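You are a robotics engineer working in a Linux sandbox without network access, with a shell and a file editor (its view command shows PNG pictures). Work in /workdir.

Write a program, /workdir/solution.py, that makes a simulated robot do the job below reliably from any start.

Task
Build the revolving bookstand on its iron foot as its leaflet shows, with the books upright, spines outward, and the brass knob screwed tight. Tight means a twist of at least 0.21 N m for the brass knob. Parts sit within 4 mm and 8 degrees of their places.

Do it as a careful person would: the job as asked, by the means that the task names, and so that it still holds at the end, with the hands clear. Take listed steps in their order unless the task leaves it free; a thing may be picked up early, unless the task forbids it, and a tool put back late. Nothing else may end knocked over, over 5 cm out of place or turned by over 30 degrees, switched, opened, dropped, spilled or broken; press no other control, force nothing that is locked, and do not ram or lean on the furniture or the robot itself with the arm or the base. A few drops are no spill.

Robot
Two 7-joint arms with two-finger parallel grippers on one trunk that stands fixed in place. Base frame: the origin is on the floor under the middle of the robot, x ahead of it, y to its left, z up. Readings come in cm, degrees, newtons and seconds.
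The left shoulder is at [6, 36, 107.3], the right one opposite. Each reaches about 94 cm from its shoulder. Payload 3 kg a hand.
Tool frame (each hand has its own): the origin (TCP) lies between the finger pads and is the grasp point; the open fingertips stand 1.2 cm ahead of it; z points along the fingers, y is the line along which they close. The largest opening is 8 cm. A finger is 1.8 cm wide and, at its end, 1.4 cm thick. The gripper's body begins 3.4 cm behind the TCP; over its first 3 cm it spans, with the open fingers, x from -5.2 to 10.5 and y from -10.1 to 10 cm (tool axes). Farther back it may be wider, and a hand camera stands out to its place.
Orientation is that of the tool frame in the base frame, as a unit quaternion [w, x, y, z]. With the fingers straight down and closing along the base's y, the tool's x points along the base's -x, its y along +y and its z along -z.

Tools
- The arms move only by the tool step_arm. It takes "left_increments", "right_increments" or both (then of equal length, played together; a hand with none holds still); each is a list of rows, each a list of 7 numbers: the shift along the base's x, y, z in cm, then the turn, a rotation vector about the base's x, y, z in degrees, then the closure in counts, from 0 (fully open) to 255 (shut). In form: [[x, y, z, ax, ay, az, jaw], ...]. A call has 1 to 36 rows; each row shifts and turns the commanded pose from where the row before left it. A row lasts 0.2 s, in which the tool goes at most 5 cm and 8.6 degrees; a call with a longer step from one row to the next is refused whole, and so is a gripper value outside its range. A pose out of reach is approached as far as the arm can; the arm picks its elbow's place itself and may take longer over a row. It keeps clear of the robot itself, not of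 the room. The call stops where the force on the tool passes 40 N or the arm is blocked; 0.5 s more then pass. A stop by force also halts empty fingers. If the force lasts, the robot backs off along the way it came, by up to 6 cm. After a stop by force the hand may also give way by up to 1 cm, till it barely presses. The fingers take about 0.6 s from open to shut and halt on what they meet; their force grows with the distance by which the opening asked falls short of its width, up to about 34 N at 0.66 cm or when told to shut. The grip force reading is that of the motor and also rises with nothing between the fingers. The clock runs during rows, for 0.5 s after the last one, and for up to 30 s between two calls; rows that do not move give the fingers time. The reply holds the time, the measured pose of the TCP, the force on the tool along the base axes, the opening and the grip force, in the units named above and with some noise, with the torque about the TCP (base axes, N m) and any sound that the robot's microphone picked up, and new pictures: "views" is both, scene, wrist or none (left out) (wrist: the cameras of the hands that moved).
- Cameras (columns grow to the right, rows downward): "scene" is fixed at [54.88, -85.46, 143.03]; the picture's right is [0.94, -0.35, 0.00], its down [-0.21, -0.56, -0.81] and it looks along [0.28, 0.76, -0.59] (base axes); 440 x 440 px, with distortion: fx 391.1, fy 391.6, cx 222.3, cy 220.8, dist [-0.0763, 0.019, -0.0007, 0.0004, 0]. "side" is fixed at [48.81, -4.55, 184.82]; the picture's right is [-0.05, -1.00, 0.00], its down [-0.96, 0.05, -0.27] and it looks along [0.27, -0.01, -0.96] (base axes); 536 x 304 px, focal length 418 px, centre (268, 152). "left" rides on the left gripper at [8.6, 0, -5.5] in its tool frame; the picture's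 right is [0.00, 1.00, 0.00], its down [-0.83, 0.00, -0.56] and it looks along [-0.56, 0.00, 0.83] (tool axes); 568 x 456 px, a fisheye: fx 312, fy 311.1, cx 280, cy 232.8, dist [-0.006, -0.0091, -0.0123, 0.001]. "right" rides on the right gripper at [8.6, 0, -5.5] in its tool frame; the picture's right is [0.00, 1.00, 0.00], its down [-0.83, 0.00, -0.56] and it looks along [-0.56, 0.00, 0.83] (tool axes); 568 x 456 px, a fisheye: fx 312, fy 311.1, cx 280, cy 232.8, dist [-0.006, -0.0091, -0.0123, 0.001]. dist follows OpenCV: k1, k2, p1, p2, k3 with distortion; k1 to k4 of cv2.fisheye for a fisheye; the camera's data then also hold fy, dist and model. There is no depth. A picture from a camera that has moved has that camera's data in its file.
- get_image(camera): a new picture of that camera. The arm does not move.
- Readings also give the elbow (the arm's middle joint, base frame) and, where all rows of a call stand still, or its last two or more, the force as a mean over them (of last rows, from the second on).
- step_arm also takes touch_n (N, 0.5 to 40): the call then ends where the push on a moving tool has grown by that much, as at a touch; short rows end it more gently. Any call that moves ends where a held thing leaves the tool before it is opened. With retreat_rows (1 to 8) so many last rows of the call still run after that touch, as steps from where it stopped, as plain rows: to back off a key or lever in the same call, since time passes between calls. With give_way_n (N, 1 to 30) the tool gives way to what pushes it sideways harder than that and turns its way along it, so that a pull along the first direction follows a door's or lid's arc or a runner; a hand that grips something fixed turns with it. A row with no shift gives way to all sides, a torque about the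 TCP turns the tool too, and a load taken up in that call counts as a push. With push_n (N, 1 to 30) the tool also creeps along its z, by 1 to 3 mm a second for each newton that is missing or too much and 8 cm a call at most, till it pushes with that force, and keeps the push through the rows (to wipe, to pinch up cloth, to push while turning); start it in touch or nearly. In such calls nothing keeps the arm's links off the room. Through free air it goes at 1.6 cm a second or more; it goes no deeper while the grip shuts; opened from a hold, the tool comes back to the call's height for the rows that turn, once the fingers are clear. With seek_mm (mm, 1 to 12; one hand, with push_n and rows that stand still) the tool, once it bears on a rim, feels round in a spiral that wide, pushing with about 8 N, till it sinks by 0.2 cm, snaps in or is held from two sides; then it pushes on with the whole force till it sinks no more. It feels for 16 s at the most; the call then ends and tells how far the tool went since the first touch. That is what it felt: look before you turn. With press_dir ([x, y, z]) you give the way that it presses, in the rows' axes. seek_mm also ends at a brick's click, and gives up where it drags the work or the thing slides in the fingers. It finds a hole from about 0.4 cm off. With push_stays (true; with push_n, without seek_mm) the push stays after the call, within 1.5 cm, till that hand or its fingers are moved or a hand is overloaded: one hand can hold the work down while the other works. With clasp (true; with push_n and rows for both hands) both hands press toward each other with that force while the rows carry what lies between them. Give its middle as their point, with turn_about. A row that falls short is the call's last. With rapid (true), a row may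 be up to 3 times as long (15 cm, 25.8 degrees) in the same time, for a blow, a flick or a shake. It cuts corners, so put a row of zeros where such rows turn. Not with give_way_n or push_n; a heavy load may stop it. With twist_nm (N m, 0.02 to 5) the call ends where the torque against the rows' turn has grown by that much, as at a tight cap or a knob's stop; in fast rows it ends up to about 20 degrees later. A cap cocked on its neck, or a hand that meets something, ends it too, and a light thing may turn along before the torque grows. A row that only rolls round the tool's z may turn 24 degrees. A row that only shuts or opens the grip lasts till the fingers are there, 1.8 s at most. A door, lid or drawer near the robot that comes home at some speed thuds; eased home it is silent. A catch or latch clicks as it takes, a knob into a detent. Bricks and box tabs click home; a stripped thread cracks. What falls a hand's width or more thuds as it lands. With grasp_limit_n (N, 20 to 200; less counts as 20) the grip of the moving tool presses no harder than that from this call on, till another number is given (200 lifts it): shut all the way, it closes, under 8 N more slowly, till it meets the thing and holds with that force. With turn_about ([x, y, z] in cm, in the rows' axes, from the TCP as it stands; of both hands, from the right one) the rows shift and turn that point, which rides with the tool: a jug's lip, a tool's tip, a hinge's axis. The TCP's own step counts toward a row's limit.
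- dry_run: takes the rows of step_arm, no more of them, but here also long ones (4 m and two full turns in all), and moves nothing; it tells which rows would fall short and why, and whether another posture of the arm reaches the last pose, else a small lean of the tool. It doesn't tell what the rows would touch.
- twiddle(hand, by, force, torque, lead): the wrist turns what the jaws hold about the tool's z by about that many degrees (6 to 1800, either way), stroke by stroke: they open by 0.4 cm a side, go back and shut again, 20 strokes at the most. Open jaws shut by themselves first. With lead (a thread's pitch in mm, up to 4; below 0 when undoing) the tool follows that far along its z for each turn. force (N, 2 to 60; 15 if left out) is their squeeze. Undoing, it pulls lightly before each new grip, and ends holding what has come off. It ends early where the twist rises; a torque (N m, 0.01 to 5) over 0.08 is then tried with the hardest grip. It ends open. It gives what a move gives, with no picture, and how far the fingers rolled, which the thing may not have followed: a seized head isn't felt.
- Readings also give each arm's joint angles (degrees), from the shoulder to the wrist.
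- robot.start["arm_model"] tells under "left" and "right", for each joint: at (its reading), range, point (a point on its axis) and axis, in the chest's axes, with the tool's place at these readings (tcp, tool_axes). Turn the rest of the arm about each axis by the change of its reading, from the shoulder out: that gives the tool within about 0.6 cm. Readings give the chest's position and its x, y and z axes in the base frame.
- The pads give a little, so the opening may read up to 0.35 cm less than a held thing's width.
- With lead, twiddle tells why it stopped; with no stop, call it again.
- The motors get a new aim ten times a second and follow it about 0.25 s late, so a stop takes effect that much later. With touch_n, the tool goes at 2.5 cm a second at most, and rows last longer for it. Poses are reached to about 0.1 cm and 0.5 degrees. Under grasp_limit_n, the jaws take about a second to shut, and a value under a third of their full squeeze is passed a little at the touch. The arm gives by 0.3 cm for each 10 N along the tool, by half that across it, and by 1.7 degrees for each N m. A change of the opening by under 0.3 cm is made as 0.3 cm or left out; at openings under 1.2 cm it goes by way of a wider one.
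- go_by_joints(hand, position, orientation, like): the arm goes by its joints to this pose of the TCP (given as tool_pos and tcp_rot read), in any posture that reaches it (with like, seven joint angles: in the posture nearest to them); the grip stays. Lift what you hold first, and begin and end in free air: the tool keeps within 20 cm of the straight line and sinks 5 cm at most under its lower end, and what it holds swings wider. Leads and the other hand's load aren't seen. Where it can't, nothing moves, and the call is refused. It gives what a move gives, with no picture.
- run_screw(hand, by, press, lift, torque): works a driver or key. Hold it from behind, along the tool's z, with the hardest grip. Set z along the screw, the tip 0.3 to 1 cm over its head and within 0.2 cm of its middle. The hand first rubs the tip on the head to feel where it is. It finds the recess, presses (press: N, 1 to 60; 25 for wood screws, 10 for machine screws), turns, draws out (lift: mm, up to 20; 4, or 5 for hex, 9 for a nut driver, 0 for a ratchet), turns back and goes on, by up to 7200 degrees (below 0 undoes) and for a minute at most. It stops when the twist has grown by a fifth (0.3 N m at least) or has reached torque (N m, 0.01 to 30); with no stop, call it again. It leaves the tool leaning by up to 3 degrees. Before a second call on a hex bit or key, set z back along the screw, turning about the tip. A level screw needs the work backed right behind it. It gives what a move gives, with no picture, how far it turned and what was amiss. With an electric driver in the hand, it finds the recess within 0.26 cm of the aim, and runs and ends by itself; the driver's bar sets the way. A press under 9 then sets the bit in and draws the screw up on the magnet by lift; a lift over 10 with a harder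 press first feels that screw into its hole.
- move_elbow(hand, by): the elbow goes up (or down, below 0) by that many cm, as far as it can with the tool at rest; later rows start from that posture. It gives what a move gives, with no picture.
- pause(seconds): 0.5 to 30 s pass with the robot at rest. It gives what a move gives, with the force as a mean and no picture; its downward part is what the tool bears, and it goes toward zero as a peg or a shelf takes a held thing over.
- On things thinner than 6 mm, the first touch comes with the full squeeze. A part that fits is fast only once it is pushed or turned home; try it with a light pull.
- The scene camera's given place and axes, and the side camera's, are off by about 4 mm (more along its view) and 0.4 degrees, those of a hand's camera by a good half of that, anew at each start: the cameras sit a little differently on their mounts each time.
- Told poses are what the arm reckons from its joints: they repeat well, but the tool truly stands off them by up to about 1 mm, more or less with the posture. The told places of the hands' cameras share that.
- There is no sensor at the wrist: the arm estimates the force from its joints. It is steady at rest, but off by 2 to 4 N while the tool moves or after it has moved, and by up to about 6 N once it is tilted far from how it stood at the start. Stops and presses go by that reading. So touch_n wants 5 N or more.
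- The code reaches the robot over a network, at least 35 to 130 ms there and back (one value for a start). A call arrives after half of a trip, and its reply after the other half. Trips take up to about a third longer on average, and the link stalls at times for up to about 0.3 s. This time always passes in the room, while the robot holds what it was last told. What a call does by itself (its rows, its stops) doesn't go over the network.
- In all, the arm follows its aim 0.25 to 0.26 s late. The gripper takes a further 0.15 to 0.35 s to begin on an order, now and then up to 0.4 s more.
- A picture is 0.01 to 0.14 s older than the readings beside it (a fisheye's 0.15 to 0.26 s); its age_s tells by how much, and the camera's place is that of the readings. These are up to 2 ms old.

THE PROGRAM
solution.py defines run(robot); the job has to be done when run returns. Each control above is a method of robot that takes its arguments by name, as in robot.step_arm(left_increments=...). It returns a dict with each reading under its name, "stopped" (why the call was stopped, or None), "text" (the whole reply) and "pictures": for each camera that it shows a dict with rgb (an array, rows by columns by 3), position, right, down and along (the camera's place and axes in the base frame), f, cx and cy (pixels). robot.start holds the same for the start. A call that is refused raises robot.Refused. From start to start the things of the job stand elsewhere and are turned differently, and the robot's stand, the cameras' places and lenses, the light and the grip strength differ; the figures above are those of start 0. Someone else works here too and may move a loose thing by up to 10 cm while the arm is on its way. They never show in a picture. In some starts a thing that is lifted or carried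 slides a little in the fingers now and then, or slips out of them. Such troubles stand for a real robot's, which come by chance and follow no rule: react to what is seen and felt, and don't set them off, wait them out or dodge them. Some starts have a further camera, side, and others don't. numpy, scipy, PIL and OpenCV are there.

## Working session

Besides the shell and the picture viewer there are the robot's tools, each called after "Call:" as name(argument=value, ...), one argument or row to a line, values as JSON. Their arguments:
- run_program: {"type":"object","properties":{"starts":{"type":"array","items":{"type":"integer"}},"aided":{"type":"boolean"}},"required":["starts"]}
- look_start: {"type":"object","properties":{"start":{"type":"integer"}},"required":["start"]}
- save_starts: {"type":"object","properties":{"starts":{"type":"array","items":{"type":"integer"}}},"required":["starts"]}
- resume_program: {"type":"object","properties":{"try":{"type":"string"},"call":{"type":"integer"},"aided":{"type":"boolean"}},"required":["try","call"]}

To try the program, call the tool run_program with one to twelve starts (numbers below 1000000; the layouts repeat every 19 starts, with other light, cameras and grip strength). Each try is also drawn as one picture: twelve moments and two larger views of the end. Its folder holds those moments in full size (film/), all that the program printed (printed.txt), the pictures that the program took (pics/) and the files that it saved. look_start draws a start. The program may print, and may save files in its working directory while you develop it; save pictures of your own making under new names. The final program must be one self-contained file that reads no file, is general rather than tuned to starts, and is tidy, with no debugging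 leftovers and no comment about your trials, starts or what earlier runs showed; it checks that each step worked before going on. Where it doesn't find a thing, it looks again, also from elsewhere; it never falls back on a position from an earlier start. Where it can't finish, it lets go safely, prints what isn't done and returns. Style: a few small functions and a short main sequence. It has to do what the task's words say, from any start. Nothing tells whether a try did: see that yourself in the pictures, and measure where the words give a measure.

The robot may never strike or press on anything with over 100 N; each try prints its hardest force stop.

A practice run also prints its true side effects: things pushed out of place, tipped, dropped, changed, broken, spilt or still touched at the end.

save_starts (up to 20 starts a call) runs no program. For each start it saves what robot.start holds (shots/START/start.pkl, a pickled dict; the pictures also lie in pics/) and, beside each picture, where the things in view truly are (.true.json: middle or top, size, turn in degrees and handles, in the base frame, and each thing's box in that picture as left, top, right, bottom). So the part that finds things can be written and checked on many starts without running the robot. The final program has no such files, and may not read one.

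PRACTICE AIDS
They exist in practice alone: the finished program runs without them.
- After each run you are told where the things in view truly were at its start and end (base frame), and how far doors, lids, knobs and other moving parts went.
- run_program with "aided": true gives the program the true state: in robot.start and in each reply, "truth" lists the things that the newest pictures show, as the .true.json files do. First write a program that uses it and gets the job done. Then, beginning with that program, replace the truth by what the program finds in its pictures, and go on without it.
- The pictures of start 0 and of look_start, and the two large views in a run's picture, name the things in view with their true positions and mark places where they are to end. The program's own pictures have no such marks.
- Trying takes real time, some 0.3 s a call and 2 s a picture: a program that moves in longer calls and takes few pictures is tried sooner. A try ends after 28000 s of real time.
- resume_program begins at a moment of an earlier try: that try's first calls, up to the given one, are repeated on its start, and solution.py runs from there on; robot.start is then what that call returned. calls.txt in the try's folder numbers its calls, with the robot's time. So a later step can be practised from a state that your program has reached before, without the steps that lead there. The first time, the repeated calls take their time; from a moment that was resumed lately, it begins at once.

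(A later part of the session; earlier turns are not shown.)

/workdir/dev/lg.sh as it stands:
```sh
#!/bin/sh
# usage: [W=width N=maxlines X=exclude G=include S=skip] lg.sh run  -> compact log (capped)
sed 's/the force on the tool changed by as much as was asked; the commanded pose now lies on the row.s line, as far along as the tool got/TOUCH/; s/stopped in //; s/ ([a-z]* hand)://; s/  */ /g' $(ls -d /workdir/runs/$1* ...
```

```bash
cd /workdir; cat src/i_hands.py src/j_job.py
```

```text
# ---------------------------------------------------------------- handling

IN_HAND = (0.1, 0.03, 0.003, 0.3, 1, 0.5)
SLID = (0.5, 0.03, 0.5, 0.3, 8, 0.5)
ROCKING = (0.1, 0.1, 0.1, 3, 3, 2)
SEATED = (0.3, 0.3, 0.003, 0.02, 0.02, 0.3)
SLACK = 11


def pick(bench, plan):
    """Take hold of the part, after a last look. Tells whether it was still as the plan had it."""
    arm, part, before, colour = plan.arm, plan.part, plan.part.pose, plan.part.colour
    relief = bench.relief([part])
    arm.grip(plan.width + GAP)
    bench.travel(arm, raised(part.pose @ plan.grasp[None], plan.width, relief)[0][0] @ BACKED)
    view = bench.confirm(arm, part)
    if part.kind == "book":
        read_book(part, [view], bench.parts)
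        name_colours(bench.all("book"))
    if part.colour != colour or not part.is_at(before, 1, 10):
        return False
    hand = raised(part.pose @ plan.grasp[None], plan.width, relief)[0][0]
    arm.move(hand @ BACKED, hand, touch_n=8)
    if length(arm.pose[:3, 3] - hand[:3, 3]) > 0.45:
        raise Trouble(f"the fingers met something on their way to the {part}")
    arm.grip(0)
    if not -0.5 < arm.opening - plan.width < 0.3:
        raise Trouble(f"the fingers missed the {part}")
    arm.load, arm.hold, arm.source = part, inverse(arm.pose) @ part.pose, part.pose
    return True


def look_at_load(bench, arm):
    """Find out how the load sits in the fingers."""
    view, part = arm.view(), arm.load
    before = part.pose
    refit(part, [before], [view], bench.parts, IN_HAND, arm.pose)
    if part.support < SURE:
        slid = Part(part.kind, before)
        refit(slid, [arm.pose @ shift(z=down) @ turn(y=swing) @ arm.hold for down in (0, 0.4, 0.8) for swing in (0, -5, 5)],
              [view], [other for other in bench.parts if other is not part], SLID, arm.pose)
        if slid.support > part.support + 0.1:
            part.pose = slid.pose
    arm.hold = inverse(arm.pose) @ part.pose
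    return view


def carry(bench, arm, pose):
    """Lift the load clear, and take it to the pose."""
    arm.go(nudged(arm.aim, np.r_[1.7 * (arm.load.pose[:3, 2] if tilt_of(arm.load.pose) < 15 else UP), 0, 0, 0]), stride=1)
    look_at_load(bench, arm)
    bench.travel(arm, pose @ inverse(arm.hold))


def release(arm):
    """Open the fingers a little and back off."""
    width, arm.load = arm.opening, None
    arm.grip(width + GAP)
    arm.go(arm.aim @ BACKED, stride=1.5)


def set_down(bench, arm, pose):
    """Lower the load, which hangs just above the pose, till it rests, and let go."""
    part = arm.load
    look_at_load(bench, arm)
    hand = pose @ inverse(arm.hold)
    arm.move(shift(z=0.8) @ hand, touch_n=8)
    arm.move(shift(z=-0.1) @ hand, stride=0.3, touch_n=8)
    release(arm)
    part.pose = part.shape.resting(shift(z=-pose[2, 3]) @ pose, carry_points(pose, part.shape.cloud)[:, 2].min())
    bench.confirm(arm, part)


def steer(arm, pose):
    """Bring the load's lower end to the pose, as closely as the sticking joints allow."""
    arm.aim = arm.pose
    arm.move(pose @ inverse(arm.hold), touch_n=8)
    for _ in range(3):
        error = (pose - arm.load.pose)[:2, 3]
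        if length(error) > 0.03 and not arm.stopped:
            arm.move(shift(*0.6 * error) @ arm.aim)


def sight(bench, arm, base):
    """Look at the load and at what it goes on in one picture, so that the camera's errors cancel."""
    view = look_at_load(bench, arm)
    if base.kind == "shelf" and bench.follow_shelf([view]) < SURE and base.seen > 25:
        if bench.follow_shelf([view], range(-12, 13, 3)) < LIKELY:
            raise Trouble("the stand isn't where it was")


def height_over(bench, arm, base, seat):
    """How far the load stands above its seat. The shelf rocks if the load bears on it."""
    rocked, view = Part(base.kind, base.pose), arm.view()
    if arm.load.kind in ("divider", "post"):
        fit([rocked], [view], [part for part in bench.parts if part is not base], ROCKING)
    return (inverse(rocked.pose @ seat) @ arm.load.pose)[2, 3], view


def insert(bench, arm, place, seat):
    """Lower the load into its seat, which is given in the frame of the part below. After a miss,
    look again and try a little to the side."""
    part, base = arm.load, bench.base(place)
    sight(bench, arm, base)
    arm.go(base.pose @ seat @ shift(z=place.entry[2] - 0.4) @ inverse(arm.hold), touch_n=8)
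    for attempt in range(14):
        aside = shift(*0.035 * np.sqrt(attempt // 2) * ROUND[9 * attempt % 24] * (3 if part.kind in ("shelf", "knob") else 1))
        sight(bench, arm, base)
        if part.kind == "top":
            arm.move(base.pose @ seat @ shift(z=place.depth + 0.5) @ inverse(arm.hold), touch_n=6)
        steer(arm, aside @ base.pose @ seat @ shift(z=place.depth + 0.15))
        arm.move(shift(z=-place.depth - 0.15) @ arm.aim, stride=0.25, touch_n=6)
        height, view = height_over(bench, arm, base, seat)
        if height < 0.3 or (part.kind == "knob" and height < place.depth - 0.2):
            return
        if part.kind in ("divider", "post") and abs(height - place.depth) > 0.12:
            ray = part.pose[:3, 3] - view.eye
            part.pose = shift(*ray / ray[2] * np.clip(place.depth - height, -0.5, 0.5)) @ part.pose
            arm.hold = inverse(arm.pose) @ part.pose
        arm.move(shift(z=(base.pose @ seat)[2, 3] + place.depth + 0.5 - part.pose[2, 3]) @ arm.aim)
    raise Trouble(f"the {part} doesn't go into its place")


def slide_in(bench, arm, place, seat):
    """Slide the held book into its bay as far as there is room for the fingers."""
    shelf = bench.one("shelf")
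    sight(bench, arm, shelf)
    steer(arm, shelf.pose @ seat @ shift(*place.entry))
    arm.go(shelf.pose @ seat @ shift(z=0.25) @ inverse(arm.hold), stride=0.6, touch_n=7)
    arm.move(shelf.pose @ seat @ shift(z=-0.02) @ inverse(arm.hold), stride=0.2, touch_n=7)


def push_home(bench, book, place):
    """Push a book that sticks out of its bay in by the spine, with the fingers shut."""
    shelf = bench.one("shelf")
    for lean in (15, 30, 5):
        tip = hand_pose(3.65 + 0.1 * np.sin(np.radians(lean)), 0, 5.5, 180, lean)
        hands = shelf.pose @ place.pose @ np.array([shift(x) @ tip for x in (0, 4.3)])
        arms = [arm for arm in bench.arms if arm.reaches(hands).all()]
        if arms:
            break
    else:
        return turn_stand(bench, 60)
    arm = min(arms, key=lambda arm: length(arm.aim[:3, 3] - hands[0, :3, 3]))
    out = (inverse(shelf.pose @ place.pose) @ book.pose)[0, 3]
    arm.grip(0.6)
    bench.travel(arm, shelf.pose @ place.pose @ shift(out + 0.9) @ tip)
    arm.move(shelf.pose @ place.pose @ tip, stride=0.4, touch_n=7)
    arm.go(shelf.pose @ place.pose @ shift(1.5) @ tip, shelf.pose @ place.pose @ shift(1.5, 0, 4) @ tip, stride=1.5)
    book.pose = shelf.pose @ place.pose
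    bench.confirm(arm, book, SEATED)


def stroke(bench, angle):
    """An arm, and the poses in which its open fingers, astride a divider, turn the stand by the
    angle, or by a quarter turn of it. None if no divider can be reached for that."""
    shelf, strokes = bench.one("shelf"), []
    angle = np.clip(angle, -90, 90) + SLACK * np.sign(angle)
    arc = np.array([turn(z=share * angle) for share in np.linspace(0, 1, int(abs(angle) / 10) + 2)])
    for place, arm, yaw, lean in itertools.product(filter(bench.occupant, STEPS[1]), bench.arms, (0, 180), (0, -15, 15)):
        hands = shelf.pose @ arc @ place.pose @ hand_pose(1.3, 0, 10.05 + 0.012 * abs(lean), yaw, lean)
        if arm.reaches(np.r_[hands, hands @ BACKED]).all():
            strokes.append((arm.posture(hands)[0].max() + abs(lean) + yaw / 30, arm, hands))
    return min(strokes, key=lambda option: option[0])[1:] if strokes else None


def turn_stand(bench, angle):
    """Turn the stand. The fingers stay open: their snap would throw the posts out of their holes."""
    arm, hands = stroke(bench, angle)
    before = bench.one("shelf").pose
    arm.grip(0.8 + GAP)
    bench.travel(arm, hands[0] @ BACKED)
    bench.confirm(arm, bench.one("shelf"))
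    hands = bench.one("shelf").pose @ inverse(before) @ hands
    arm.go(hands[0] @ shift(z=-1), hands[0], touch_n=6)
    arm.move(hands[1], stride=0.3)
    arm.move(hands[1:], stride=0.55)
    arm.go(arm.aim @ BACKED, stride=1.5)
    with bench.moving_shelf() as shelf:
        shelf.pose = shelf.pose @ turn(z=np.clip(angle, -90, 90))
    if bench.follow_shelf([arm.view()], range(-15, 16, 5)) < LIKELY:
        raise Trouble("the stand didn't turn as meant")


def steady_stand(bench, arm):
    """Put the open fingers against an edge of the top plate, so that the stand can't turn."""
    hands = bench.one("top").pose @ QUARTERS @ hand_pose(-9.15, 0, 0.2, 0, 76)
    bearing = unit(hands[:, :2, 3] - arm.shoulder[:2])
    hand = hands[np.argmax(dot(hands[:, :2, 2], bearing) + 2 * arm.reaches(hands) - 0.3 * arm.sign * hands[:, 1, 2])]
    arm.grip(8)
    bench.travel(arm, hand @ shift(z=-5), alone=False)
    arm.move(hand, stride=1, touch_n=7)


def screw_on(bench, arm, place, seat):
    """Start the held knob on its thread and run it down till it is tight."""
    knob, shelf, helper = arm.load, bench.one("shelf"), next(other for other in bench.arms if other is not arm)
    turns = [angle for angle in range(-330, 331, 15) if arm.reaches(arm.aim @ turn(z=angle))]
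    wound = max(turns, key=lambda angle: arm.coordinates(arm.aim @ turn(z=angle))[5])
    arm.go(arm.aim @ turn(z=wound))
    seat = inverse(shelf.pose) @ knob.pose @ shift(z=-place.entry[2])
    seat = shift(z=place.pose[2, 3]) @ turn(z=yaw_of(seat))
    steady_stand(bench, helper)
    insert(bench, arm, place, seat)
    arm.move([arm.aim @ turn(z=angle) for angle in (100, 200, 290)], push_n=4, twist_nm=0.3)
    arm.aim, arm.load = arm.pose, None
    for _ in range(4):
        arm.read(bench.robot.twiddle(hand=arm.side, by=1080, lead=1.25, torque=0.28))
        if "rose to the torque" in (arm.stopped or ""):
            break
    arm.aim, knob.pose = arm.pose, arm.pose @ arm.hold
    bench.tight = "rose to the torque" in (arm.stopped or "")
    release(arm)
    helper.go(helper.aim @ shift(z=-5), stride=1.5)
    bench.surveyed = False


# ---------------------------------------------------------------- the job

def free_spots(bench, part, site):
    """Places on the mat with the most room round them, away from the stand and the table's edge."""
    others = bench.relief([part], 0.25).heights
    free = (np.abs(others - MAT) < 0.2) & (length(GRID - site) > SWEEP_RADIUS) & (GRID[..., 0] > 57.5)
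    room, spots = np.minimum(CELL * ndimage.distance_transform_edt(free), 7.5), []
    worth = np.where(room > 3, room - 0.04 * length(GRID - part.pose[:2, 3]) - 0.1 * np.abs(GRID[..., 0] - 68), -np.inf)
    while len(spots) < 6 and np.isfinite(worth).any():
        spots.append(GRID[np.unravel_index(worth.argmax(), CELLS)])
        worth[length(GRID - spots[-1]) < 6] = -np.inf
    return spots


def stations(bench, part, site, upright_only=False):
    """Goals on free spots of the mat, one for each way the part can rest there."""
    shape, relief, roomy = part.shape, bench.relief([part], site=site), bench.relief([part], 1)
    sides = [] if part.kind == "post" else [np.eye(4)]
    if part.kind == "post" or (not upright_only and tilt_of(part.pose) > 20):
        sides += {"book": [turn(x=90), turn(x=-90), turn(y=90), turn(y=-90)], "divider": [turn(x=90)],
                  "post": [turn(x=90)], "knob": [turn(x=90)]}.get(part.kind, [])
    goals = []
    for spot, side, yaw in itertools.product(free_spots(bench, part, site), sides, spins(30)):
        pose = shape.resting(yaw @ side)
        pose[:2, 3] = spot - pose[:2, 2] * shape.height / 2
        if roomy.clearance(pose[None], shape.sparse) > -0.15 and not in_the_way(Part(part.kind, pose), site[None]):
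            goals.append(Goal(pose[None], 1.2 * UP, relief, 0.05 * length(spot - part.pose[:2, 3])))
    return goals


def seats(bench, places):
    """Goals for the places."""
    base, kind, goals = bench.base(places[0]), places[0].kind, []
    relief = bench.relief(bench.all(kind) if COUNTS[kind] == 1 else ())
    for place in places:
        pose = base.pose @ place.pose @ (STICKING_OUT if kind == "book" else np.eye(4))
        entry = np.round(pose[:3, :3] @ place.entry, 1)
        if kind != "book" or relief.clearance(shift(*entry) @ pose[None], 1.2 * SHAPES[kind].sparse) > 0.1:
            goals.append(Goal(pose @ spins(15, 90 if kind == "shelf" else 1), entry, relief, 0, place))
    return goals


def covered(bench, part):
    """Whether the shelf hangs over some of the part."""
    if part.kind == "shelf" or not bench.occupant(PLACES[0]):
        return False
    points = carry_points(inverse(bench.one("shelf").pose) @ part.pose, part.shape.sparse)
    return inside(points, np.array([[(0, 0, -2), (7.8, 7.8, 2)]])).any()


def best_plan(bench, parts, find_goals, angles=(0,), site=None):
    """The best plan for any of the parts, with the stand first turned by one of the angles. With
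    the stand's site given, a plan may go by way of stations."""
    plans = []
    for angle in sorted(angles, key=abs):
        effort = (4 + abs(angle) / 45) * bool(angle)
        if any(plan.cost < effort + (2 if site is None else 25) for plan in plans):
            break
        with bench.turned(angle):
            goals = find_goals()
            for part in parts:
                plan = goals and plan_move(bench.arms, part, bench.relief([part]), goals,
                                           [] if site is None else stations(bench, part, site), bench.luck)
                if plan:
                    plans.append(plan._replace(cost=plan.cost + effort + 30 * covered(bench, part), spin=angle))
    return min(plans, key=lambda plan: plan.cost, default=None)


def follow(bench, plan):
    """Do what the plan says next: turn the stand, or move the part."""
    arm, goal, place = plan.arm, plan.goal, plan.goal.place
    if plan.spin:
        return turn_stand(bench, plan.spin)
    if not place:
        if pick(bench, plan):
            carry(bench, arm, shift(*goal.entry) @ plan.pose)
            set_down(bench, arm, plan.pose)
        return
    base = bench.base(place)
    seat = inverse(base.pose) @ plan.pose
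    if place.kind in ("shelf", "top"):
        bench.travel(arm, shift(z=6) @ plan.pose @ plan.grasp)
        bench.confirm(arm, base)
    if not pick(bench, plan):
        return
    carry(bench, arm, shift(*goal.entry) @ base.pose @ seat)
    if place.kind == "knob":
        return screw_on(bench, arm, place, seat)
    (slide_in if place.kind == "book" else insert)(bench, arm, place, seat)
    release(arm)
    plan.part.pose = base.pose @ seat
    bench.confirm(arm, plan.part)


def put_aside(bench, parts, site):
    """Move one of the parts to a free spot. Tells whether that could be done."""
    for part in parts:
        goals = stations(bench, part, site, upright_only=True)
        plan = best_plan(bench, [part], lambda: goals) or best_plan(bench, [part], lambda: goals, site=site)
        if plan:
            follow(bench, plan)
            return True
    return False


def distances_from(part, sites, above):
    """How near the part's points above that height come to each site."""
    points = carry_points(part.pose, part.shape.sparse)
    points = points[points[:, 2] > above, :2]
    return spatial.cKDTree(points).query(sites)[0] if len(points) else np.full(len(sites), np.inf)


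def in_the_way(part, sites):
    """At which sites the part would keep the foot from standing or the shelf from turning."""
    under = distances_from(part, sites, MAT + 0.1) < (8.3 if part.kind == "top" else 6.7)
    return under if part.kind == "shelf" else under | (distances_from(part, sites, MAT + 1.7) < SWEEP_RADIUS)


def shut_in(bench, parts, site):
    """Those of the parts that the finished stand would keep the hands from."""
    relief = bench.relief([part for part in bench.parts if part.kind not in FIXTURES], site=site)
    return [part for part in parts if part.kind != "shelf" and length(part.middle()[:2] - site) < 24
            and np.isinf(Options(bench.arms, part.kind, [Goal(part.pose[None], UP, relief)], True).costs).all()]


def choose_site(bench):
    """Where the stand is built: within reach of both arms, and with the least to be moved."""
    foot, mat = bench.one("foot"), bench.one("mat")
    sites = np.r_[foot.pose[None, :2, 3], GRID[::4, ::4].reshape(-1, 2)]
    moved = length(sites - sites[0])
    near, far = np.sort([length(sites - arm.shoulder[:2]) for arm in bench.arms], 0)
    costs = 5 * (moved > 0) + 0.4 * moved + 40 * np.maximum(near - 79.3 + 0.5 * (moved > 0), 0) + 2 * np.maximum(far - 84, 0)
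    costs += 5 * np.maximum(66 - sites[:, 0], 0) + 100 * (np.abs(sites - mat.pose[:2, 3]) > (10, 34)).any(1)
    for part in bench.parts:
        if part not in (foot, mat):
            costs += {"book": 6, "knob": 6, "top": 20, "shelf": 30}.get(part.kind, 100) * in_the_way(part, sites)
    return sites[costs.argmin()]


def sticking_out(bench, place):
    """The book that stands in the mouth of this place, if any."""
    pose = bench.one("shelf").pose @ place.pose
    return next((book for book in bench.all("book") for out in np.arange(0.3, 3.1, 0.2)
                 if book.colour == place.colour and book.is_at(pose @ shift(out), 0.45, 10)), None)


def advance(bench, places):
    """Do the next thing that brings a part to one of these places."""
    kind, colour, foot = places[0].kind, places[0].colour, bench.one("foot")
    if kind == "book" and sticking_out(bench, places[0]):
        return push_home(bench, sticking_out(bench, places[0]), places[0])
    site = choose_site(bench) if kind == "shelf" else foot.pose[:2, 3]
    placed = bench.placed()
    for place in filter(bench.occupant, PLACES[1:-2]):
        bench.occupant(place).pose = bench.base(place).pose @ place.pose
    loose = [part for part in bench.parts if part.kind not in (*FIXTURES, "foot") and part not in placed]
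    parts = [part for part in loose if (part.kind, part.colour) == (kind, colour)]
    if not parts:
        raise Trouble(f"can't find a {colour or 'loose'} {kind}")
    strays = [part for part in loose if in_the_way(part, site[None])] + shut_in(bench, loose, site)
    if strays and put_aside(bench, strays, site):
        return
    if length(site - foot.pose[:2, 3]) > 0.5:
        plan = best_plan(bench, [foot], lambda: [Goal(shift(*site, MAT)[None], 1.2 * UP, bench.relief([foot]))])
    else:
        task = bench, parts, lambda: seats(bench, places), [angle for angle in range(-165, 181, 15)
                                                             if not angle or kind != "shelf" and stroke(bench, angle)]
        plan = best_plan(*task) or best_plan(*task, site)
    if plan:
        return follow(bench, plan)
    neighbours = sorted((part for part in loose if part not in parts and part.kind == "book"),
                        key=lambda part: length(part.middle() - parts[0].middle()))
    bench.setbacks += 1
    if not put_aside(bench, [part for part in neighbours if length(part.middle() - parts[0].middle()) < 14], site):
        raise Trouble(f"no way to take the {parts[0]} to its place")


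def let_go(bench):
    """Put back what a hand still holds, and draw both hands clear."""
    for arm in bench.arms:
        try:
            if arm.load:
                source = arm.source
                carry(bench, arm, shift(z=1.8) @ source)
                arm.move(source @ inverse(arm.hold), stride=0.4, touch_n=7)
        except Trouble:
            if arm.load:
                arm.move(shift(z=MAT - arm.load.cloud()[:, 2].min()) @ arm.aim, touch_n=7)
        arm.load = None
        arm.grip(min(arm.opening + GAP, 8))
        if arm.aim[2, 3] < 98:
            arm.move(arm.aim @ BACKED, stride=1.5)
            arm.move(shift(z=100 - arm.aim[2, 3]) @ arm.aim)


def open_places(bench):
    """The empty places of the first step that isn't done."""
    for step in STEPS:
        places = [place for place in step if not bench.occupant(place)]
        if places:
            return places
    return []


def run(robot):
    bench = Bench(robot)
    for _ in range(200):
        try:
            if not bench.surveyed:
                bench.survey()
            places = open_places(bench)
            if not places or bench.setbacks > 12:
                break
            count, bench.setbacks = len(bench.placed()), bench.setbacks + 0.2
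            advance(bench, places)
            if len(bench.placed()) > count:
                bench.setbacks, bench.ghosts = 0, []
        except Trouble as trouble:
            print(trouble)
            if isinstance(trouble, Slip):
                bench.parts.remove(trouble.part)
            let_go(bench)
            bench.surveyed, bench.setbacks = False, bench.setbacks + 1
    for arm in bench.arms:
        bench.park(arm)
    undone = [f"{place.colour or ''} {place.kind}".strip() for place in PLACES if not bench.occupant(place)]
    print("Not in place: " + ", ".join(undone) if undone else "Done." if bench.tight else "The knob isn't tight.")
```

```bash
cd /workdir
G="blue" N=40 sh dev/lg.sh 032; cat dev/log.py; ls runs/033_start19 runs/033_start19/film; ls runs/033_start19/pics | wc -l
```

```text
 0 c0 follow left blue book SPIN 30 cost 4.7 [69.05 25.87 74.90 y-102.5 t0.0] -> [77.12 1.30 78.30 y70.9 t0.0]
 440 c9 follow left blue book PLACE cost 0.0 [69.05 25.87 74.90 y-102.5 t0.0] -> [77.37 1.04 78.30 y67.0 t0.0]
 454 c14 -> confirm blue book [69.01 25.94 74.90 y-102.9 t0.0] s0.74/35 T[0. 0.04 0. ]
 477 c29 -> confirm blue book [77.34 0.89 78.30 y66.1 t0.0] s0.69/35 T[-0.06 -0.21 -0. ]
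 486 c35 -> confirm blue book [76.57 -0.83 78.30 y66.9 t0.0] s0.61/17 T[-0.03 -0.13 -0. ]
 486 c35 follow right blue book SPIN 60 cost 5.7 [72.41 -23.71 74.91 y-28.8 t0.0] -> [73.78 3.21 78.30 y126.8 t0.0]
 510 c45 follow right blue book PLACE cost 0.4 [72.41 -23.71 74.91 y-28.8 t0.0] -> [74.29 3.24 78.29 y123.0 t0.0]
 518 c49 -> confirm blue book [72.41 -23.74 74.91 y-28.3 t0.0] s0.75/35 T[ 0.01 -0.03 0.01]
 546 c65 -> confirm blue book [74.31 3.26 78.29 y123.1 t0.0] s0.68/35 T[ 0.1 0.06 -0.01]
 556 c71 -> confirm blue book [75.40 1.57 78.29 y123.0 t0.0] s0.81/17 T[-0. -0.03 -0.01]


# ======== DEV LOGGING ========
import pickle as _pk, traceback as _tb, time as _time, sys as _sys
np.set_printoptions(precision=2, suppress=True, linewidth=200)
_L = open("log.txt", "w"); _S = {"t": 0, "call": 0, "pic": 0, "depth": 0, "bench": None, "snaps": [], "truth": []}
def _log(*a):
    _L.write("%4.0f c%d %s%s\n" % (_S["t"], _S["call"], " " * _S["depth"], " ".join(map(str, a)))); _L.flush()
def _pp(p):
    return "[%.2f %.2f %.2f y%.1f t%.1f]" % (*p[:3, 3], yaw_of(p) if p[2, 2] > -.5 else yaw_of(p @ FINGERS_DOWN), min(tilt_of(p), 180 - tilt_of(p)))
def _snap(tag, view=None):
    b = _S["bench"]
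    _S["snaps"].append(dict(tag=tag, call=_S["call"], pic=_S["pic"], t=_S["t"], parts=[(q.kind, q.pose, q.colour, q.support, q.misfits.copy()) for q in b.parts], truth=_S["truth"],
        arms={a.side: dict(mount=a.mount, pose=a.pose, opening=a.opening, hold=a.hold, load=b.parts.index(a.load) if a.load in b.parts else None) for a in b.arms}))
class _Robot:
    def __init__(s, r):
        s.r, s.Refused, s.start = r, r.Refused, dict(r.start)
        if "_ARM_MODEL" in globals(): s.start.setdefault("arm_model", _ARM_MODEL)
    def __getattr__(s, name):
        def call(**k):
            rep = getattr(s.r, name)(**k); _S["call"] += 1
            if _S["call"] > globals().get("_MAX_CALLS", 1500): raise _Stop()
            _S["t"] = rep.get("time", _S["t"]) or _S["t"]
            if rep.get("truth"): _S["truth"] = rep["truth"]
            if name == "get_image":
                _S["pic"] += 1; _S.setdefault("pics", []).append(dict(call=_S["call"], side=k["camera"], hand={a.side: (a.pose, a.opening) for a in _S["bench"].arms}[k["camera"]]))
            elif name == "step_arm":
                side = "left" if "left_increments" in k else "right"
                heard = [l for l in rep["text"].split("\n") if "heard" in l]
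                heard += [l[l.index("row"):] for l in rep["text"].split("\n") if "out of reach" in l]
                if rep["stopped"] or heard or _S.get("verbose"): _log("  *", side[0], len(k[side + "_increments"]), (rep["stopped"] or "").split("; the commanded")[0].replace("the force on the tool changed by as much as was asked","TOUCH").replace("stopped in ",""), *heard, rep[side + "_tool_pos"], "F", rep[side + "_ft_force"], "o", rep[side + "_opening"])
            else:
                _log("  *", name, k, rep["stopped"], [l for l in rep["text"].split("\n") if "heard" in l or "roll" in l])
            return rep
        return call
def _wrap(owner, name, before=None, after=None):
    f = getattr(owner, name) if owner else globals()[name]
    def g(*a, **k):
        if before: _log(name, before(*a, **k))
        _S["depth"] += 1
        try: r = f(*a, **k)
        except Trouble as e:
            if before and not getattr(e, "logged", 0): e.logged = 1; _log("!!", name, e)
            raise
        finally: _S["depth"] -= 1
        if after: _log(" ->", name, after(r, *a, **k)); _snap(name)
        return r
    setattr(owner, name, g) if owner else globals().__setitem__(name, g)
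def _truth(q):
    T = _S["truth"]; T = T["things"] if isinstance(T, dict) else T
    c = [x for x in T if q.kind in x["name"]]
    if not c: return ""
    x = min(c, key=lambda x: length(q.middle() - x["centre"])); d = q.middle() - x["centre"]
    return "T%s" % d if length(d) < 3 else ""
def _desc(q): return "%s %s s%.2f/%.0f %s" % (q, _pp(q.pose), q.support, q.seen, _truth(q))
def _hold(arm):
    if not arm.load: return ""
    return "dhold %s" % np.round(np.r_[(arm.hold - _S["hold0"])[:3, 3], step_between(_S["hold0"], arm.hold)[3:]], 2)
def _rel(bench, arm, base):
    places = [p for p in PLACES if p.kind == arm.load.kind]
    r = min((inverse(base.pose @ p.pose) @ arm.load.pose for p in places), key=lambda r: length(r[:2, 3]))
    return "rel %s" % _pp(r)
def _pick_after(r, bench, plan):
    _S["hold0"] = plan.arm.hold
    return "%s o%.2f %s" % (r, plan.arm.opening, _pp(plan.arm.pose))
_wrap(None, "follow", lambda b, p: "%s %s %s cost %.1f %s -> %s" % (p.arm.side, p.part, "SPIN %d" % p.spin if p.spin else "PLACE" if p.goal.place else "ASIDE", p.cost, _pp(p.part.pose), _pp(p.pose)))
_wrap(None, "pick", lambda b, p: "w%.1f" % p.width, _pick_after)
_wrap(None, "look_at_load", None, lambda r, b, a: "s%.2f/%.0f %s" % (a.load.support, a.load.seen, _hold(a)))
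_wrap(None, "sight", None, lambda r, b, a, base: "%s | %s" % (_desc(base), _rel(b, a, base)))
_wrap(None, "steer", None, lambda r, a, pose: "err %s" % step_between(a.load.pose, pose))
if "height_over" in globals(): _wrap(None, "height_over", None, lambda r, b, a, base, seat: "%.2f F%s" % (r[0], a.force))
for _n in ("insert", "slide_in", "push_home", "turn_stand", "screw_on", "set_down", "let_go", "steady_stand"):
    if _n in globals(): _wrap(None, _n, lambda *a, **k: "")
_wrap(Bench, "follow_shelf", None, lambda r, b, *a: _desc(b.one("shelf"))) if globals().get("_FS") else 0
_wrap(None, "turn_stand", None, lambda r, b, a: "%d %s" % (a, _desc(b.one("shelf"))))
_wrap(Bench, "confirm", None, lambda r, b, a, q, *p: _desc(q))
_wrap(Bench, "recognise", lambda b, v: "%d views" % len(v), lambda r, b, v: "%s placed %d; weak/tilted: %s" % (r, len(b.placed()), "; ".join(_desc(q) for q in b.parts if q.support < SURE - .05 or 2 < tilt_of(q.pose) < 178)))
class _Stop(Exception): pass
_let_go = let_go
def let_go(bench, *a):
    _S["troubles"] = _S.get("troubles", 0) + 1
    if _S["troubles"] > globals().get("_MAX_TROUBLES", 0): raise _Stop()
    return _let_go(bench, *a)
_init = Bench.__init__
def _binit(self, robot): _init(self, robot); _S["bench"] = self
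Bench.__init__ = _binit
_run = run
def run(robot):
    t0 = _time.process_time()
    try: (globals().get("dev_run") or _run)(_Robot(robot))
    except _Stop: _log("STOPPED at trouble")
    except BaseException: _log(_tb.format_exc()); raise
    finally:
        _log("END cpu %.0f pics %d" % (_time.process_time() - t0, _S["pic"]))
        if _S["bench"]: _snap("end")
        _pk.dump(dict(snaps=_S["snaps"], pics=_S.get("pics")), open("state.pkl", "wb"))
runs/033_start19:
calls.txt
film
film.png
log.txt
pics
printed.txt
solution.py
state.pkl

runs/033_start19/film:
00_420s.png
01_473s.png
02_531s.png
03_565s.png
04_634s.png
05_704s.png
06_782s.png
07_870s.png
08_965s.png
09_1017s.png
10_1182s.png
11_1331s.png
70
```

```bash
cd /workdir; cat > dev/tr.py <<'E'
# truth of the placed parts in the shelf's frame over a run: python3 dev/tr.py RUN [name filter]
import sys, glob, pickle, numpy as np
run = sorted(glob.glob('/workdir/runs/' + sys.argv[1] + '*'))[0]
flt = sys.argv[2] if len(sys.argv) > 2 else 'book'
S = pickle.load(open(run + '/state.pkl', 'rb'))
last = None
for s in S['snaps']:
    T = s['truth']; T = T['things'] if isinstance(T, dict) else T
    sh = [x for x in T if 'shelf' in x['name']]
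    if not sh: continue
    c, a = np.array(sh[0]['centre']), np.radians([v for k, v in sh[0].items() if 'turn' in k or 'yaw' in k][0])
    out = []
    for x in T:
        d = np.array(x['centre']) - c
        if flt in x['name'] and np.hypot(*d[:2]) < 10:
            y = [v for k, v in x.items() if 'turn' in k or 'yaw' in k][0] - 90
            q = a + np.round((np.radians(y) - a) / (np.pi / 2)) * np.pi / 2
            u, w = d[0] * np.cos(q) + d[1] * np.sin(q), -d[0] * np.sin(q) + d[1] * np.cos(q)
            out.append('%s%.1f,%.1f' % (x['name'][0], u, w))
    line = ' '.join(sorted(out))
    if line != last and out: print(s['call'], s['tag'][:8], line); last = line
E
python3 dev/tr.py 032 blue | head -40; echo; python3 dev/tr.py 033 | head -20; python3 - <<'E'
import pickle
S = pickle.load(open('/workdir/runs/033_start19/state.pkl', 'rb'))
print(S['snaps'][-1]['truth'][:3] if not isinstance(S['snaps'][-1]['truth'],dict) else S['snaps'][-1]['truth'])
E
```

```text
29 confirm b6.2,-1.1
35 confirm b4.2,-1.0
45 turn_sta b4.3,-1.0
65 confirm b4.3,-1.0 b6.2,-4.2
71 confirm b4.2,-4.3 b4.3,-1.0
80 turn_sta b4.3,-1.1 b4.3,-4.4
89 turn_sta b4.3,-4.3 b4.4,-1.0
98 turn_sta b4.8,-1.2 b4.8,-4.4
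107 turn_sta b4.9,-1.2 b4.9,-4.4
116 turn_sta b4.8,-1.2 b4.8,-4.5
139 confirm b4.8,-4.3 b4.9,-1.1
173 turn_sta b4.8,-1.5 b4.8,-4.6
182 turn_sta b4.9,-1.5 b4.9,-4.5
259 turn_sta b4.9,-1.4 b4.9,-4.4
268 turn_sta b4.8,-1.4 b4.9,-4.5
277 turn_sta b4.8,-1.6 b4.9,-4.5

4 confirm b4.8,-1.6 b4.9,-4.5 r4.4,-1.2 r4.4,-4.3 y4.3,-1.1
9 turn_sta b4.8,-1.5 b4.9,-4.5 r4.4,-1.2 r4.5,-4.2 y4.3,-1.0
18 turn_sta b5.0,-1.5 b5.0,-4.5 r4.5,-1.1 r4.5,-4.1 y4.3,-1.1
23 confirm b5.0,-1.5 b5.0,-4.5 g4.2,-0.8 g4.3,-4.1 r4.5,-1.1 r4.5,-4.1 y4.3,-1.1
35 confirm b5.0,-1.5 b5.0,-4.5 r4.5,-1.1 r4.5,-4.1 y4.3,-1.1 y6.2,-4.3
41 confirm b5.0,-1.5 b5.0,-4.5 r4.5,-1.1 r4.5,-4.1 y4.1,-4.3 y4.3,-1.2
48 confirm b5.0,-1.5 b5.0,-4.5 g4.2,-0.8 g4.3,-4.1 r4.5,-1.1 r4.5,-4.1 y4.1,-4.3 y4.3,-1.2
93 height_o b5.0,-1.5 b5.0,-4.5 g4.2,-0.8 g4.3,-4.1 r4.5,-1.1 r4.5,-4.1 y4.2,-4.3 y4.3,-1.2
129 recognis b4.8,-1.5 b4.9,-4.5 g4.3,-0.9 r4.3,-1.2 r4.3,-4.3 y4.2,-4.2 y4.3,-1.1
[{'name': 'iron foot', 'centre': [74.1, -4.2, 77.4], 'size': [12.4, 12.4, 5.1], 'yaw': -142.0, 'tilt': 0, 'foot_top_z': [74.9, 80.0]}, {'name': 'turning shelf', 'centre': [74.0, -4.1, 83.6], 'size': [15.0, 15.0, 13.4], 'yaw': -4.0, 'tilt': 0, 'foot_top_z': [76.9, 90.3]}, {'name': 'divider panel', 'centre': [69.5, -4.9, 82.0], 'size': [5.6, 0.8, 9.5], 'yaw': 176.0, 'tilt': 0, 'foot_top_z': [77.3, 86.8]}]
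```

```bash
cd /workdir; G="turn_stand [-0-9]|\*|follow" N=70 W=130 sh dev/lg.sh 032; sed -n 1,3p runs/032_start19/calls.txt; awk '$1>=330 && $1<=350' runs/032_start19/calls.txt | cut -c1-200 | head -30
```

```text
 0 c0 follow left blue book SPIN 30 cost 4.7 [69.05 25.87 74.90 y-102.5 t0.0] -> [77.12 1.30 78.30 y70.9 t0.0]
 440 c9 -> turn_stand 30 shelf [74.02 -4.22 76.90 y-23.0 t0.0] s0.65/96 T[ 0.02 -0.02 -0.03]
 440 c9 follow left blue book PLACE cost 0.0 [69.05 25.87 74.90 y-102.5 t0.0] -> [77.37 1.04 78.30 y67.0 t0.0]
 486 c35 follow right blue book SPIN 60 cost 5.7 [72.41 -23.71 74.91 y-28.8 t0.0] -> [73.78 3.21 78.30 y126.8 t0.0]
 510 c45 -> turn_stand 60 shelf [74.08 -4.22 76.89 y33.0 t0.0] s0.64/106 T[-0.02 0.08 -0.03]
 510 c45 follow right blue book PLACE cost 0.4 [72.41 -23.71 74.91 y-28.8 t0.0] -> [74.29 3.24 78.29 y123.0 t0.0]
 556 c71 follow right red book SPIN 75 cost 6.0 [60.67 -32.78 74.90 y179.3 t0.0] -> [73.20 1.93 78.29 y108.0 t0.0]
 575 c80 -> turn_stand 75 shelf [74.08 -4.30 76.89 y103.7 t0.0] s0.72/82 T[-0.02 -0.01 -0.03]
 575 c80 follow right red book SPIN 15 cost 4.6 [60.67 -32.78 74.90 y179.3 t0.0] -> [72.03 1.58 78.29 y118.7 t0.0]
 587 c89 -> turn_stand 15 shelf [74.08 -4.28 76.89 y115.5 t0.0] s0.74/84 T[-0.02 0.01 -0.03]
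 587 c89 follow right red book SPIN 30 cost 4.8 [60.67 -32.78 74.90 y179.3 t0.0] -> [69.60 0.05 78.29 y145.5 t0.0]
 602 c98 -> turn_stand 30 shelf [73.98 -4.24 76.89 y142.1 t0.1] s0.73/81 T[-0.02 -0.04 -0.04]
 602 c98 follow right red book SPIN -30 cost 5.0 [60.67 -32.78 74.90 y179.3 t0.0] -> [72.63 1.85 78.29 y112.1 t0.1]
 615 c107 -> turn_stand -30 shelf [74.08 -4.23 76.89 y112.5 t0.1] s0.44/81 T[-0.13 -0.04 -0.04]
 615 c107 follow right red book SPIN 15 cost 4.6 [60.67 -32.78 74.90 y179.3 t0.0] -> [71.15 1.27 78.29 y127.5 t0.1]
 626 c116 -> turn_stand 15 shelf [73.98 -4.10 76.89 y123.9 t0.1] s0.70/84 T[-0.03 0.09 -0.04]
 626 c116 follow right red book PLACE cost 0.3 [60.67 -32.78 74.90 y179.3 t0.0] -> [71.40 1.58 78.29 y123.9 t0.1]
 666 c139 follow right red book PLACE cost 1.0 [60.03 12.12 74.90 y-58.7 t0.0] -> [74.18 3.29 78.29 y123.7 t0.1]
 708 c164 follow right green book SPIN 75 cost 6.0 [65.18 -41.64 74.90 y138.7 t0.0] -> [73.10 1.97 78.29 y108.5 t0.1]
 728 c173 -> turn_stand 75 shelf [74.06 -4.30 76.88 y-165.2 t0.1] s0.77/69 T[-0.04 -0. -0.04]
 728 c173 follow right green book SPIN 15 cost 4.6 [65.18 -41.64 74.90 y138.7 t0.0] -> [71.90 1.55 78.29 y119.8 t0.1]
 739 c182 -> turn_stand 15 shelf [74.09 -4.32 76.88 y-152.7 t0.1] s0.79/70 T[-0.02 -0.02 -0.04]
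 739 c182 follow right green book PLACE cost 0.3 [65.18 -41.64 74.90 y138.7 t0.0] -> [72.18 1.62 78.29 y117.3 t0.1]
 786 c209 follow left green book ASIDE cost 12.6 [57.77 1.27 74.90 y-142.7 t0.0] -> [68.00 13.50 74.90 y60.0 t0.0]
 824 c225 follow left green book PLACE cost 0.0 [68.06 13.52 74.90 y59.8 t0.0] -> [75.07 3.10 78.29 y117.3 t0.1]
 860 c248 follow right yellow book SPIN -75 cost 5.7 [57.64 -6.24 74.90 y47.2 t0.0] -> [77.59 -9.67 78.28 y-48.0 t0.1]
 891 c259 -> turn_stand -75 shelf [74.09 -4.20 76.88 y137.4 t0.1] s0.56/61 T[-0.01 -0.11 -0.04]
 891 c259 follow right yellow book SPIN -15 cost 4.4 [57.64 -6.24 74.90 y47.2 t0.0] -> [76.52 -9.95 78.28 y-57.6 t0.1]
 903 c268 -> turn_stand -15 shelf [74.09 -4.15 76.88 y127.8 t0.1] s0.73/60 T[-0.02 -0.06 -0.04]
 903 c268 follow right yellow book SPIN -15 cost 4.4 [70.34 -32.34 74.90 y92.7 t0.0] -> [75.52 -10.22 78.27 y-67.2 t0.1]
 917 c277 -> turn_stand -15 shelf [74.04 -4.21 76.88 y116.4 t0.1] s0.61/68 T[ 0.04 -0.02 -0.05]
 917 c277 follow right yellow book PLACE cost 0.0 [57.64 -6.24 74.90 y47.2 t0.0] -> [75.85 -10.18 78.27 y-63.6 t0.1]
 954 c303 follow right yellow book ASIDE cost 30.8 [70.34 -32.34 74.90 y92.7 t0.0] -> [68.00 -32.25 74.90 y-0.0 t0.0]
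 980 c318 follow right yellow book ASIDE cost 30.0 [67.95 -32.18 74.90 y0.1 t0.0] -> [68.00 -32.25 74.90 y0.0 t0.0]
1001 c333 follow right yellow book ASIDE cost 30.0 [68.05 -32.20 74.90 y0.5 t0.0] -> [68.00 -32.25 74.90 y-0.0 t0.0]
1021 c348 follow right yellow book ASIDE cost 30.0 [67.93 -32.25 74.90 y-0.9 t0.0] -> [68.00 -32.25 74.90 y0.0 t0.0]
1042 c363 follow right yellow book ASIDE cost 30.0 [67.89 -32.27 74.90 y-0.1 t0.0] -> [68.00 -32.25 74.90 y-0.0 t0.0]
1063 c378 follow right yellow book ASIDE cost 30.0 [67.92 -32.26 74.90 y-0.6 t0.0] -> [68.00 -32.25 74.90 y-0.0 t0.0]
1084 c393 follow right yellow book ASIDE cost 30.1 [67.70 -32.32 74.90 y1.8 t0.0] -> [68.00 -32.25 74.90 y0.0 t0.0]
1105 c408 follow right yellow book ASIDE cost 30.0 [68.07 -32.29 74.90 y-0.6 t0.0] -> [68.00 -32.25 74.90 y0.0 t0.0]
1126 c423 follow right yellow book ASIDE cost 30.0 [68.00 -32.33 74.90 y-0.4 t0.0] -> [68.00 -32.25 74.90 y0.0 t0.0]
1147 c438 follow right yellow book ASIDE cost 30.0 [67.92 -32.23 74.90 y0.8 t0.0] -> [68.00 -32.25 74.90 y-0.0 t0.0]
1167 c453 follow right yellow book ASIDE cost 30.0 [67.96 -32.25 74.90 y-0.2 t0.0] -> [68.00 -32.25 74.90 y0.0 t0.0]
1187 c468 follow right yellow book ASIDE cost 30.0 [67.97 -32.23 74.90 y0.2 t0.0] -> [68.00 -32.25 74.90 y-0.0 t0.0]
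1209 c483 follow right yellow book ASIDE cost 30.1 [68.16 -32.33 74.90 y-0.8 t0.0] -> [68.00 -32.25 74.90 y-0.0 t0.0]
1230 c498 follow right yellow book ASIDE cost 30.0 [68.02 -32.24 74.90 y0.3 t0.0] -> [68.00 -32.25 74.90 y-0.0 t0.0]
1251 c513 follow right yellow book ASIDE cost 30.0 [67.96 -32.21 74.90 y-0.2 t0.0] -> [68.00 -32.25 74.90 y-0.0 t0.0]
1273 c528 follow right yellow book ASIDE cost 30.0 [68.04 -32.33 74.90 y-0.8 t0.0] -> [68.00 -32.25 74.90 y-0.0 t0.0]
1294 c543 follow right yellow book ASIDE cost 30.0 [68.00 -32.27 74.90 y-0.6 t0.0] -> [68.00 -32.25 74.90 y0.0 t0.0]
1316 c558 follow right yellow book ASIDE cost 30.0 [68.09 -32.32 74.90 y-0.5 t0.0] -> [68.00 -32.25 74.90 y-0.0 t0.0]
1337 c573 follow right yellow book ASIDE cost 30.0 [68.10 -32.26 74.90 y0.0 t0.0] -> [68.00 -32.25 74.90 y0.0 t0.0]
1358 c588 follow right yellow book ASIDE cost 30.0 [68.05 -32.24 74.90 y0.1 t0.0] -> [68.00 -32.25 74.90 y0.0 t0.0]
1379 c603 follow right yellow book ASIDE cost 30.0 [67.91 -32.24 74.90 y0.2 t0.0] -> [68.00 -32.25 74.90 y0.0 t0.0]
1400 c618 follow right yellow book ASIDE cost 30.0 [67.94 -32.26 74.90 y-1.1 t0.0] -> [68.00 -32.25 74.90 y-0.0 t0.0]
1421 c633 follow right yellow book ASIDE cost 30.0 [68.11 -32.30 74.90 y-0.1 t0.0] -> [68.00 -32.25 74.90 y-0.0 t0.0]
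1442 c648 follow right yellow book ASIDE cost 30.0 [68.02 -32.26 74.90 y-0.7 t0.0] -> [68.00 -32.25 74.90 y-0.0 t0.0]
1463 c663 follow right yellow book ASIDE cost 30.0 [68.06 -32.24 74.90 y0.3 t0.0] -> [68.00 -32.25 74.90 y-0.0 t0.0]
1483 c678 follow right yellow book ASIDE cost 30.0 [68.04 -32.25 74.90 y-0.2 t0.0] -> [68.00 -32.25 74.90 y-0.0 t0.0]
1504 c693 follow right yellow book ASIDE cost 30.0 [68.04 -32.30 74.90 y-0.4 t0.0] -> [68.00 -32.25 74.90 y0.0 t0.0]
1526 c708 follow right yellow book ASIDE cost 30.0 [68.04 -32.25 74.90 y-0.6 t0.0] -> [68.00 -32.25 74.90 y0.0 t0.0]
1547 c723 follow right yellow book ASIDE cost 30.0 [67.97 -32.30 74.90 y0.1 t0.0] -> [68.00 -32.25 74.90 y-0.0 t0.0]
1568 c738 follow right yellow book ASIDE cost 30.0 [68.03 -32.25 74.90 y-0.3 t0.0] -> [68.00 -32.25 74.90 y0.0 t0.0]
1588 c753 follow right yellow book ASIDE cost 30.0 [68.05 -32.29 74.90 y-0.4 t0.0] -> [68.00 -32.25 74.90 y-0.0 t0.0]
1609 c768 follow right yellow book ASIDE cost 30.0 [67.95 -32.30 74.90 y0.4 t0.0] -> [68.00 -32.25 74.90 y-0.0 t0.0]
1629 c783 follow right yellow book ASIDE cost 30.0 [67.96 -32.24 74.90 y-0.3 t0.0] -> [68.00 -32.25 74.90 y0.0 t0.0]
1650 c798 follow right yellow book ASIDE cost 30.0 [68.00 -32.33 74.90 y2.1 t0.0] -> [68.00 -32.25 74.90 y0.0 t0.0]
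1671 c813 follow right yellow book ASIDE cost 30.0 [68.06 -32.56 74.90 y0.5 t0.0] -> [68.00 -32.50 74.90 y0.0 t0.0]
1692 c828 follow right yellow book ASIDE cost 30.0 [68.03 -32.47 74.90 y0.3 t0.0] -> [68.00 -32.50 74.90 y-0.0 t0.0]
1713 c843 follow right yellow book ASIDE cost 30.0 [67.97 -32.52 74.90 y-2.0 t0.0] -> [68.00 -32.50 74.90 y-0.0 t0.0]
1733 c858 follow right yellow book ASIDE cost 30.0 [68.01 -32.60 74.90 y-0.6 t0.0] -> [68.00 -32.50 74.90 y0.0 t0.0]
1 5.4 s step_arm
2 8.0 s step_arm
3 10.7 s step_arm
330 577.2 s step_arm
331 579.2 s step_arm
332 580.2 s step_arm
333 580.3 s get_image
334 582.7 s step_arm
335 584.0 s step_arm
336 585.8 s step_arm
337 587.1 s step_arm
338 587.2 s get_image
339 589.1 s step_arm
340 593.5 s step_arm
341 594.5 s step_arm
342 594.6 s get_image
343 597.0 s step_arm
344 598.5 s step_arm
345 600.7 s step_arm
346 602.0 s step_arm
347 602.1 s get_image
348 603.9 s step_arm
349 605.9 s step_arm
350 606.9 s step_arm
```

```bash
cd /workdir; python3 dev/tr.py 032 book | head -40; python3 - <<'E'
import pickle, numpy as np
S = pickle.load(open('/workdir/runs/032_start19/state.pkl', 'rb'))
for s in S['snaps']:
    if s['tag'] in ('turn_stand',) or (s['tag']=='confirm' and 80<s['call']<120):
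        T=s['truth']; f=[x for x in T if 'foot' in x['name']]; sh=[x for x in T if 'shelf' in x['name']]
        a=[ (k,np.round(v['pose'][:3,3],1), np.round(np.degrees(np.arccos(-v['pose'][2,2])))) for k,v in s['arms'].items() if v['pose'][2,3]<100]
        print(s['call'], s['tag'], f and (f[0]['centre'], f[0]['yaw']), sh and (sh[0]['centre'], sh[0]['yaw'], sh[0]['tilt']), a)
E
```

```text
29 confirm b6.2,-1.1
35 confirm b4.2,-1.0
45 turn_sta b4.3,-1.0
65 confirm b4.3,-1.0 b6.2,-4.2
71 confirm b4.2,-4.3 b4.3,-1.0
80 turn_sta b4.3,-1.1 b4.3,-4.4
89 turn_sta b4.3,-4.3 b4.4,-1.0
98 turn_sta b4.8,-1.2 b4.8,-4.4
107 turn_sta b4.9,-1.2 b4.9,-4.4
116 turn_sta b4.8,-1.2 b4.8,-4.5
133 confirm b4.8,-1.2 b4.8,-4.5 r6.1,-1.1
139 confirm b4.8,-4.3 b4.9,-1.1 r4.2,-1.1
158 confirm b4.8,-4.3 b4.9,-1.1 r4.2,-1.1 r6.2,-4.1
164 confirm b4.8,-4.3 b4.9,-1.1 r4.2,-1.1 r4.2,-4.2
173 turn_sta b4.8,-1.5 b4.8,-4.6 r4.2,-4.2 r4.3,-1.2
182 turn_sta b4.9,-1.5 b4.9,-4.5 r4.3,-1.2 r4.3,-4.2
259 turn_sta b4.9,-1.4 b4.9,-4.4 r4.3,-1.1 r4.4,-4.1
268 turn_sta b4.8,-1.4 b4.9,-4.5 r4.4,-1.2 r4.4,-4.2
277 turn_sta b4.8,-1.6 b4.9,-4.5 r4.4,-1.2 r4.4,-4.3
297 confirm b4.8,-1.6 b4.9,-4.5 r4.4,-1.2 r4.4,-4.3 y6.2,-1.0
303 confirm b4.8,-1.6 b4.9,-4.5 r4.4,-1.2 r4.4,-4.3 y4.3,-1.1
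2478 confirm b4.8,-1.6 b4.9,-4.5 r4.4,-1.2 r4.4,-4.3 y4.2,-1.0
2523 confirm b4.8,-1.6 b4.9,-4.5 r4.4,-1.2 r4.4,-4.3 y4.3,-1.1
2673 confirm b4.8,-1.6 b4.9,-4.5 r4.4,-1.2 r4.4,-4.3 y4.2,-1.0
2703 confirm b4.8,-1.6 b4.9,-4.5 r4.4,-1.2 r4.4,-4.3 y4.3,-1.1
2718 confirm b4.8,-1.6 b4.9,-4.5 r4.4,-1.2 r4.4,-4.3 y4.2,-1.0
2838 confirm b4.8,-1.6 b4.9,-4.5 r4.4,-1.2 r4.4,-4.3 y4.3,-1.1
2846 look_at_ b4.8,-1.6 b4.9,-4.5 r4.4,-1.2 r4.4,-4.3 y4.2,-1.0
2853 confirm b4.8,-1.6 b4.9,-4.5 r4.4,-1.2 r4.4,-4.3 y4.3,-1.1
2883 confirm b4.8,-1.6 b4.9,-4.5 r4.4,-1.2 r4.4,-4.3 y4.2,-1.0
9 turn_stand ([74.1, -4.2, 77.4], -142.0) ([74.0, -4.2, 83.6], -113.0, 0) [('right', array([68.2, -4.2, 90.9]), np.float64(0.0))]
45 turn_stand ([74.1, -4.2, 77.4], -142.0) ([74.1, -4.3, 83.6], -57.0, 0) [('right', array([70.6, -9. , 90.8]), np.float64(0.0))]
80 turn_stand ([74.1, -4.2, 77.4], -142.0) ([74.1, -4.3, 83.6], 14.0, 0) [('right', array([69.3, -7.7, 90.8]), np.float64(0.0))]
84 confirm ([74.1, -4.2, 77.4], -142.0) ([74.1, -4.3, 83.6], 14.0, 0) [('right', array([68.6, -6.7, 90.8]), np.float64(0.0))]
89 turn_stand ([74.1, -4.2, 77.4], -142.0) ([74.1, -4.3, 83.6], 25.0, 0) [('right', array([70. , -8.5, 90.9]), np.float64(0.0))]
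93 confirm ([74.1, -4.2, 77.4], -142.0) ([74.1, -4.3, 83.6], 25.0, 0) [('right', array([70.6,  0.4, 90.9]), np.float64(0.0))]
98 turn_stand ([74.1, -4.2, 77.4], -142.0) ([74.0, -4.2, 83.6], 52.0, 0) [('right', array([68.4, -2.6, 90.9]), np.float64(0.0))]
102 confirm ([74.1, -4.2, 77.4], -142.0) ([74.0, -4.2, 83.6], 52.0, 0) [('right', array([68.8, -1.6, 90.8]), np.float64(0.0))]
107 turn_stand ([74.1, -4.2, 77.4], -142.0) ([74.2, -4.2, 83.6], 27.0, 0) [('right', array([71.4,  1. , 90.8]), np.float64(0.0))]
111 confirm ([74.1, -4.2, 77.4], -142.0) ([74.2, -4.2, 83.6], 27.0, 0) [('right', array([70.9,  0.7, 90.8]), np.float64(0.0))]
116 turn_stand ([74.1, -4.2, 77.4], -142.0) ([74.0, -4.2, 83.6], 34.0, 0) [('right', array([69.2, -0.9, 90.8]), np.float64(1.0))]
173 turn_stand ([74.1, -4.2, 77.4], -142.0) ([74.1, -4.3, 83.6], 105.0, 0) [('right', array([69.3, -7.8, 90.8]), np.float64(0.0))]
182 turn_stand ([74.1, -4.2, 77.4], -142.0) ([74.1, -4.3, 83.6], 117.0, 0) [('right', array([70.1, -8.7, 90.8]), np.float64(0.0))]
259 turn_stand ([74.1, -4.2, 77.4], -142.0) ([74.1, -4.1, 83.6], 47.0, 0) [('right', array([69.9, -0.3, 90.8]), np.float64(0.0))]
268 turn_stand ([74.1, -4.2, 77.4], -142.0) ([74.1, -4.1, 83.6], 37.0, 0) [('right', array([70.5,  0.6, 90.8]), np.float64(0.0))]
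277 turn_stand ([74.1, -4.2, 77.4], -142.0) ([74.0, -4.2, 83.6], 27.0, 0) [('right', array([68.8, -6.8, 90.9]), np.float64(0.0))]
```

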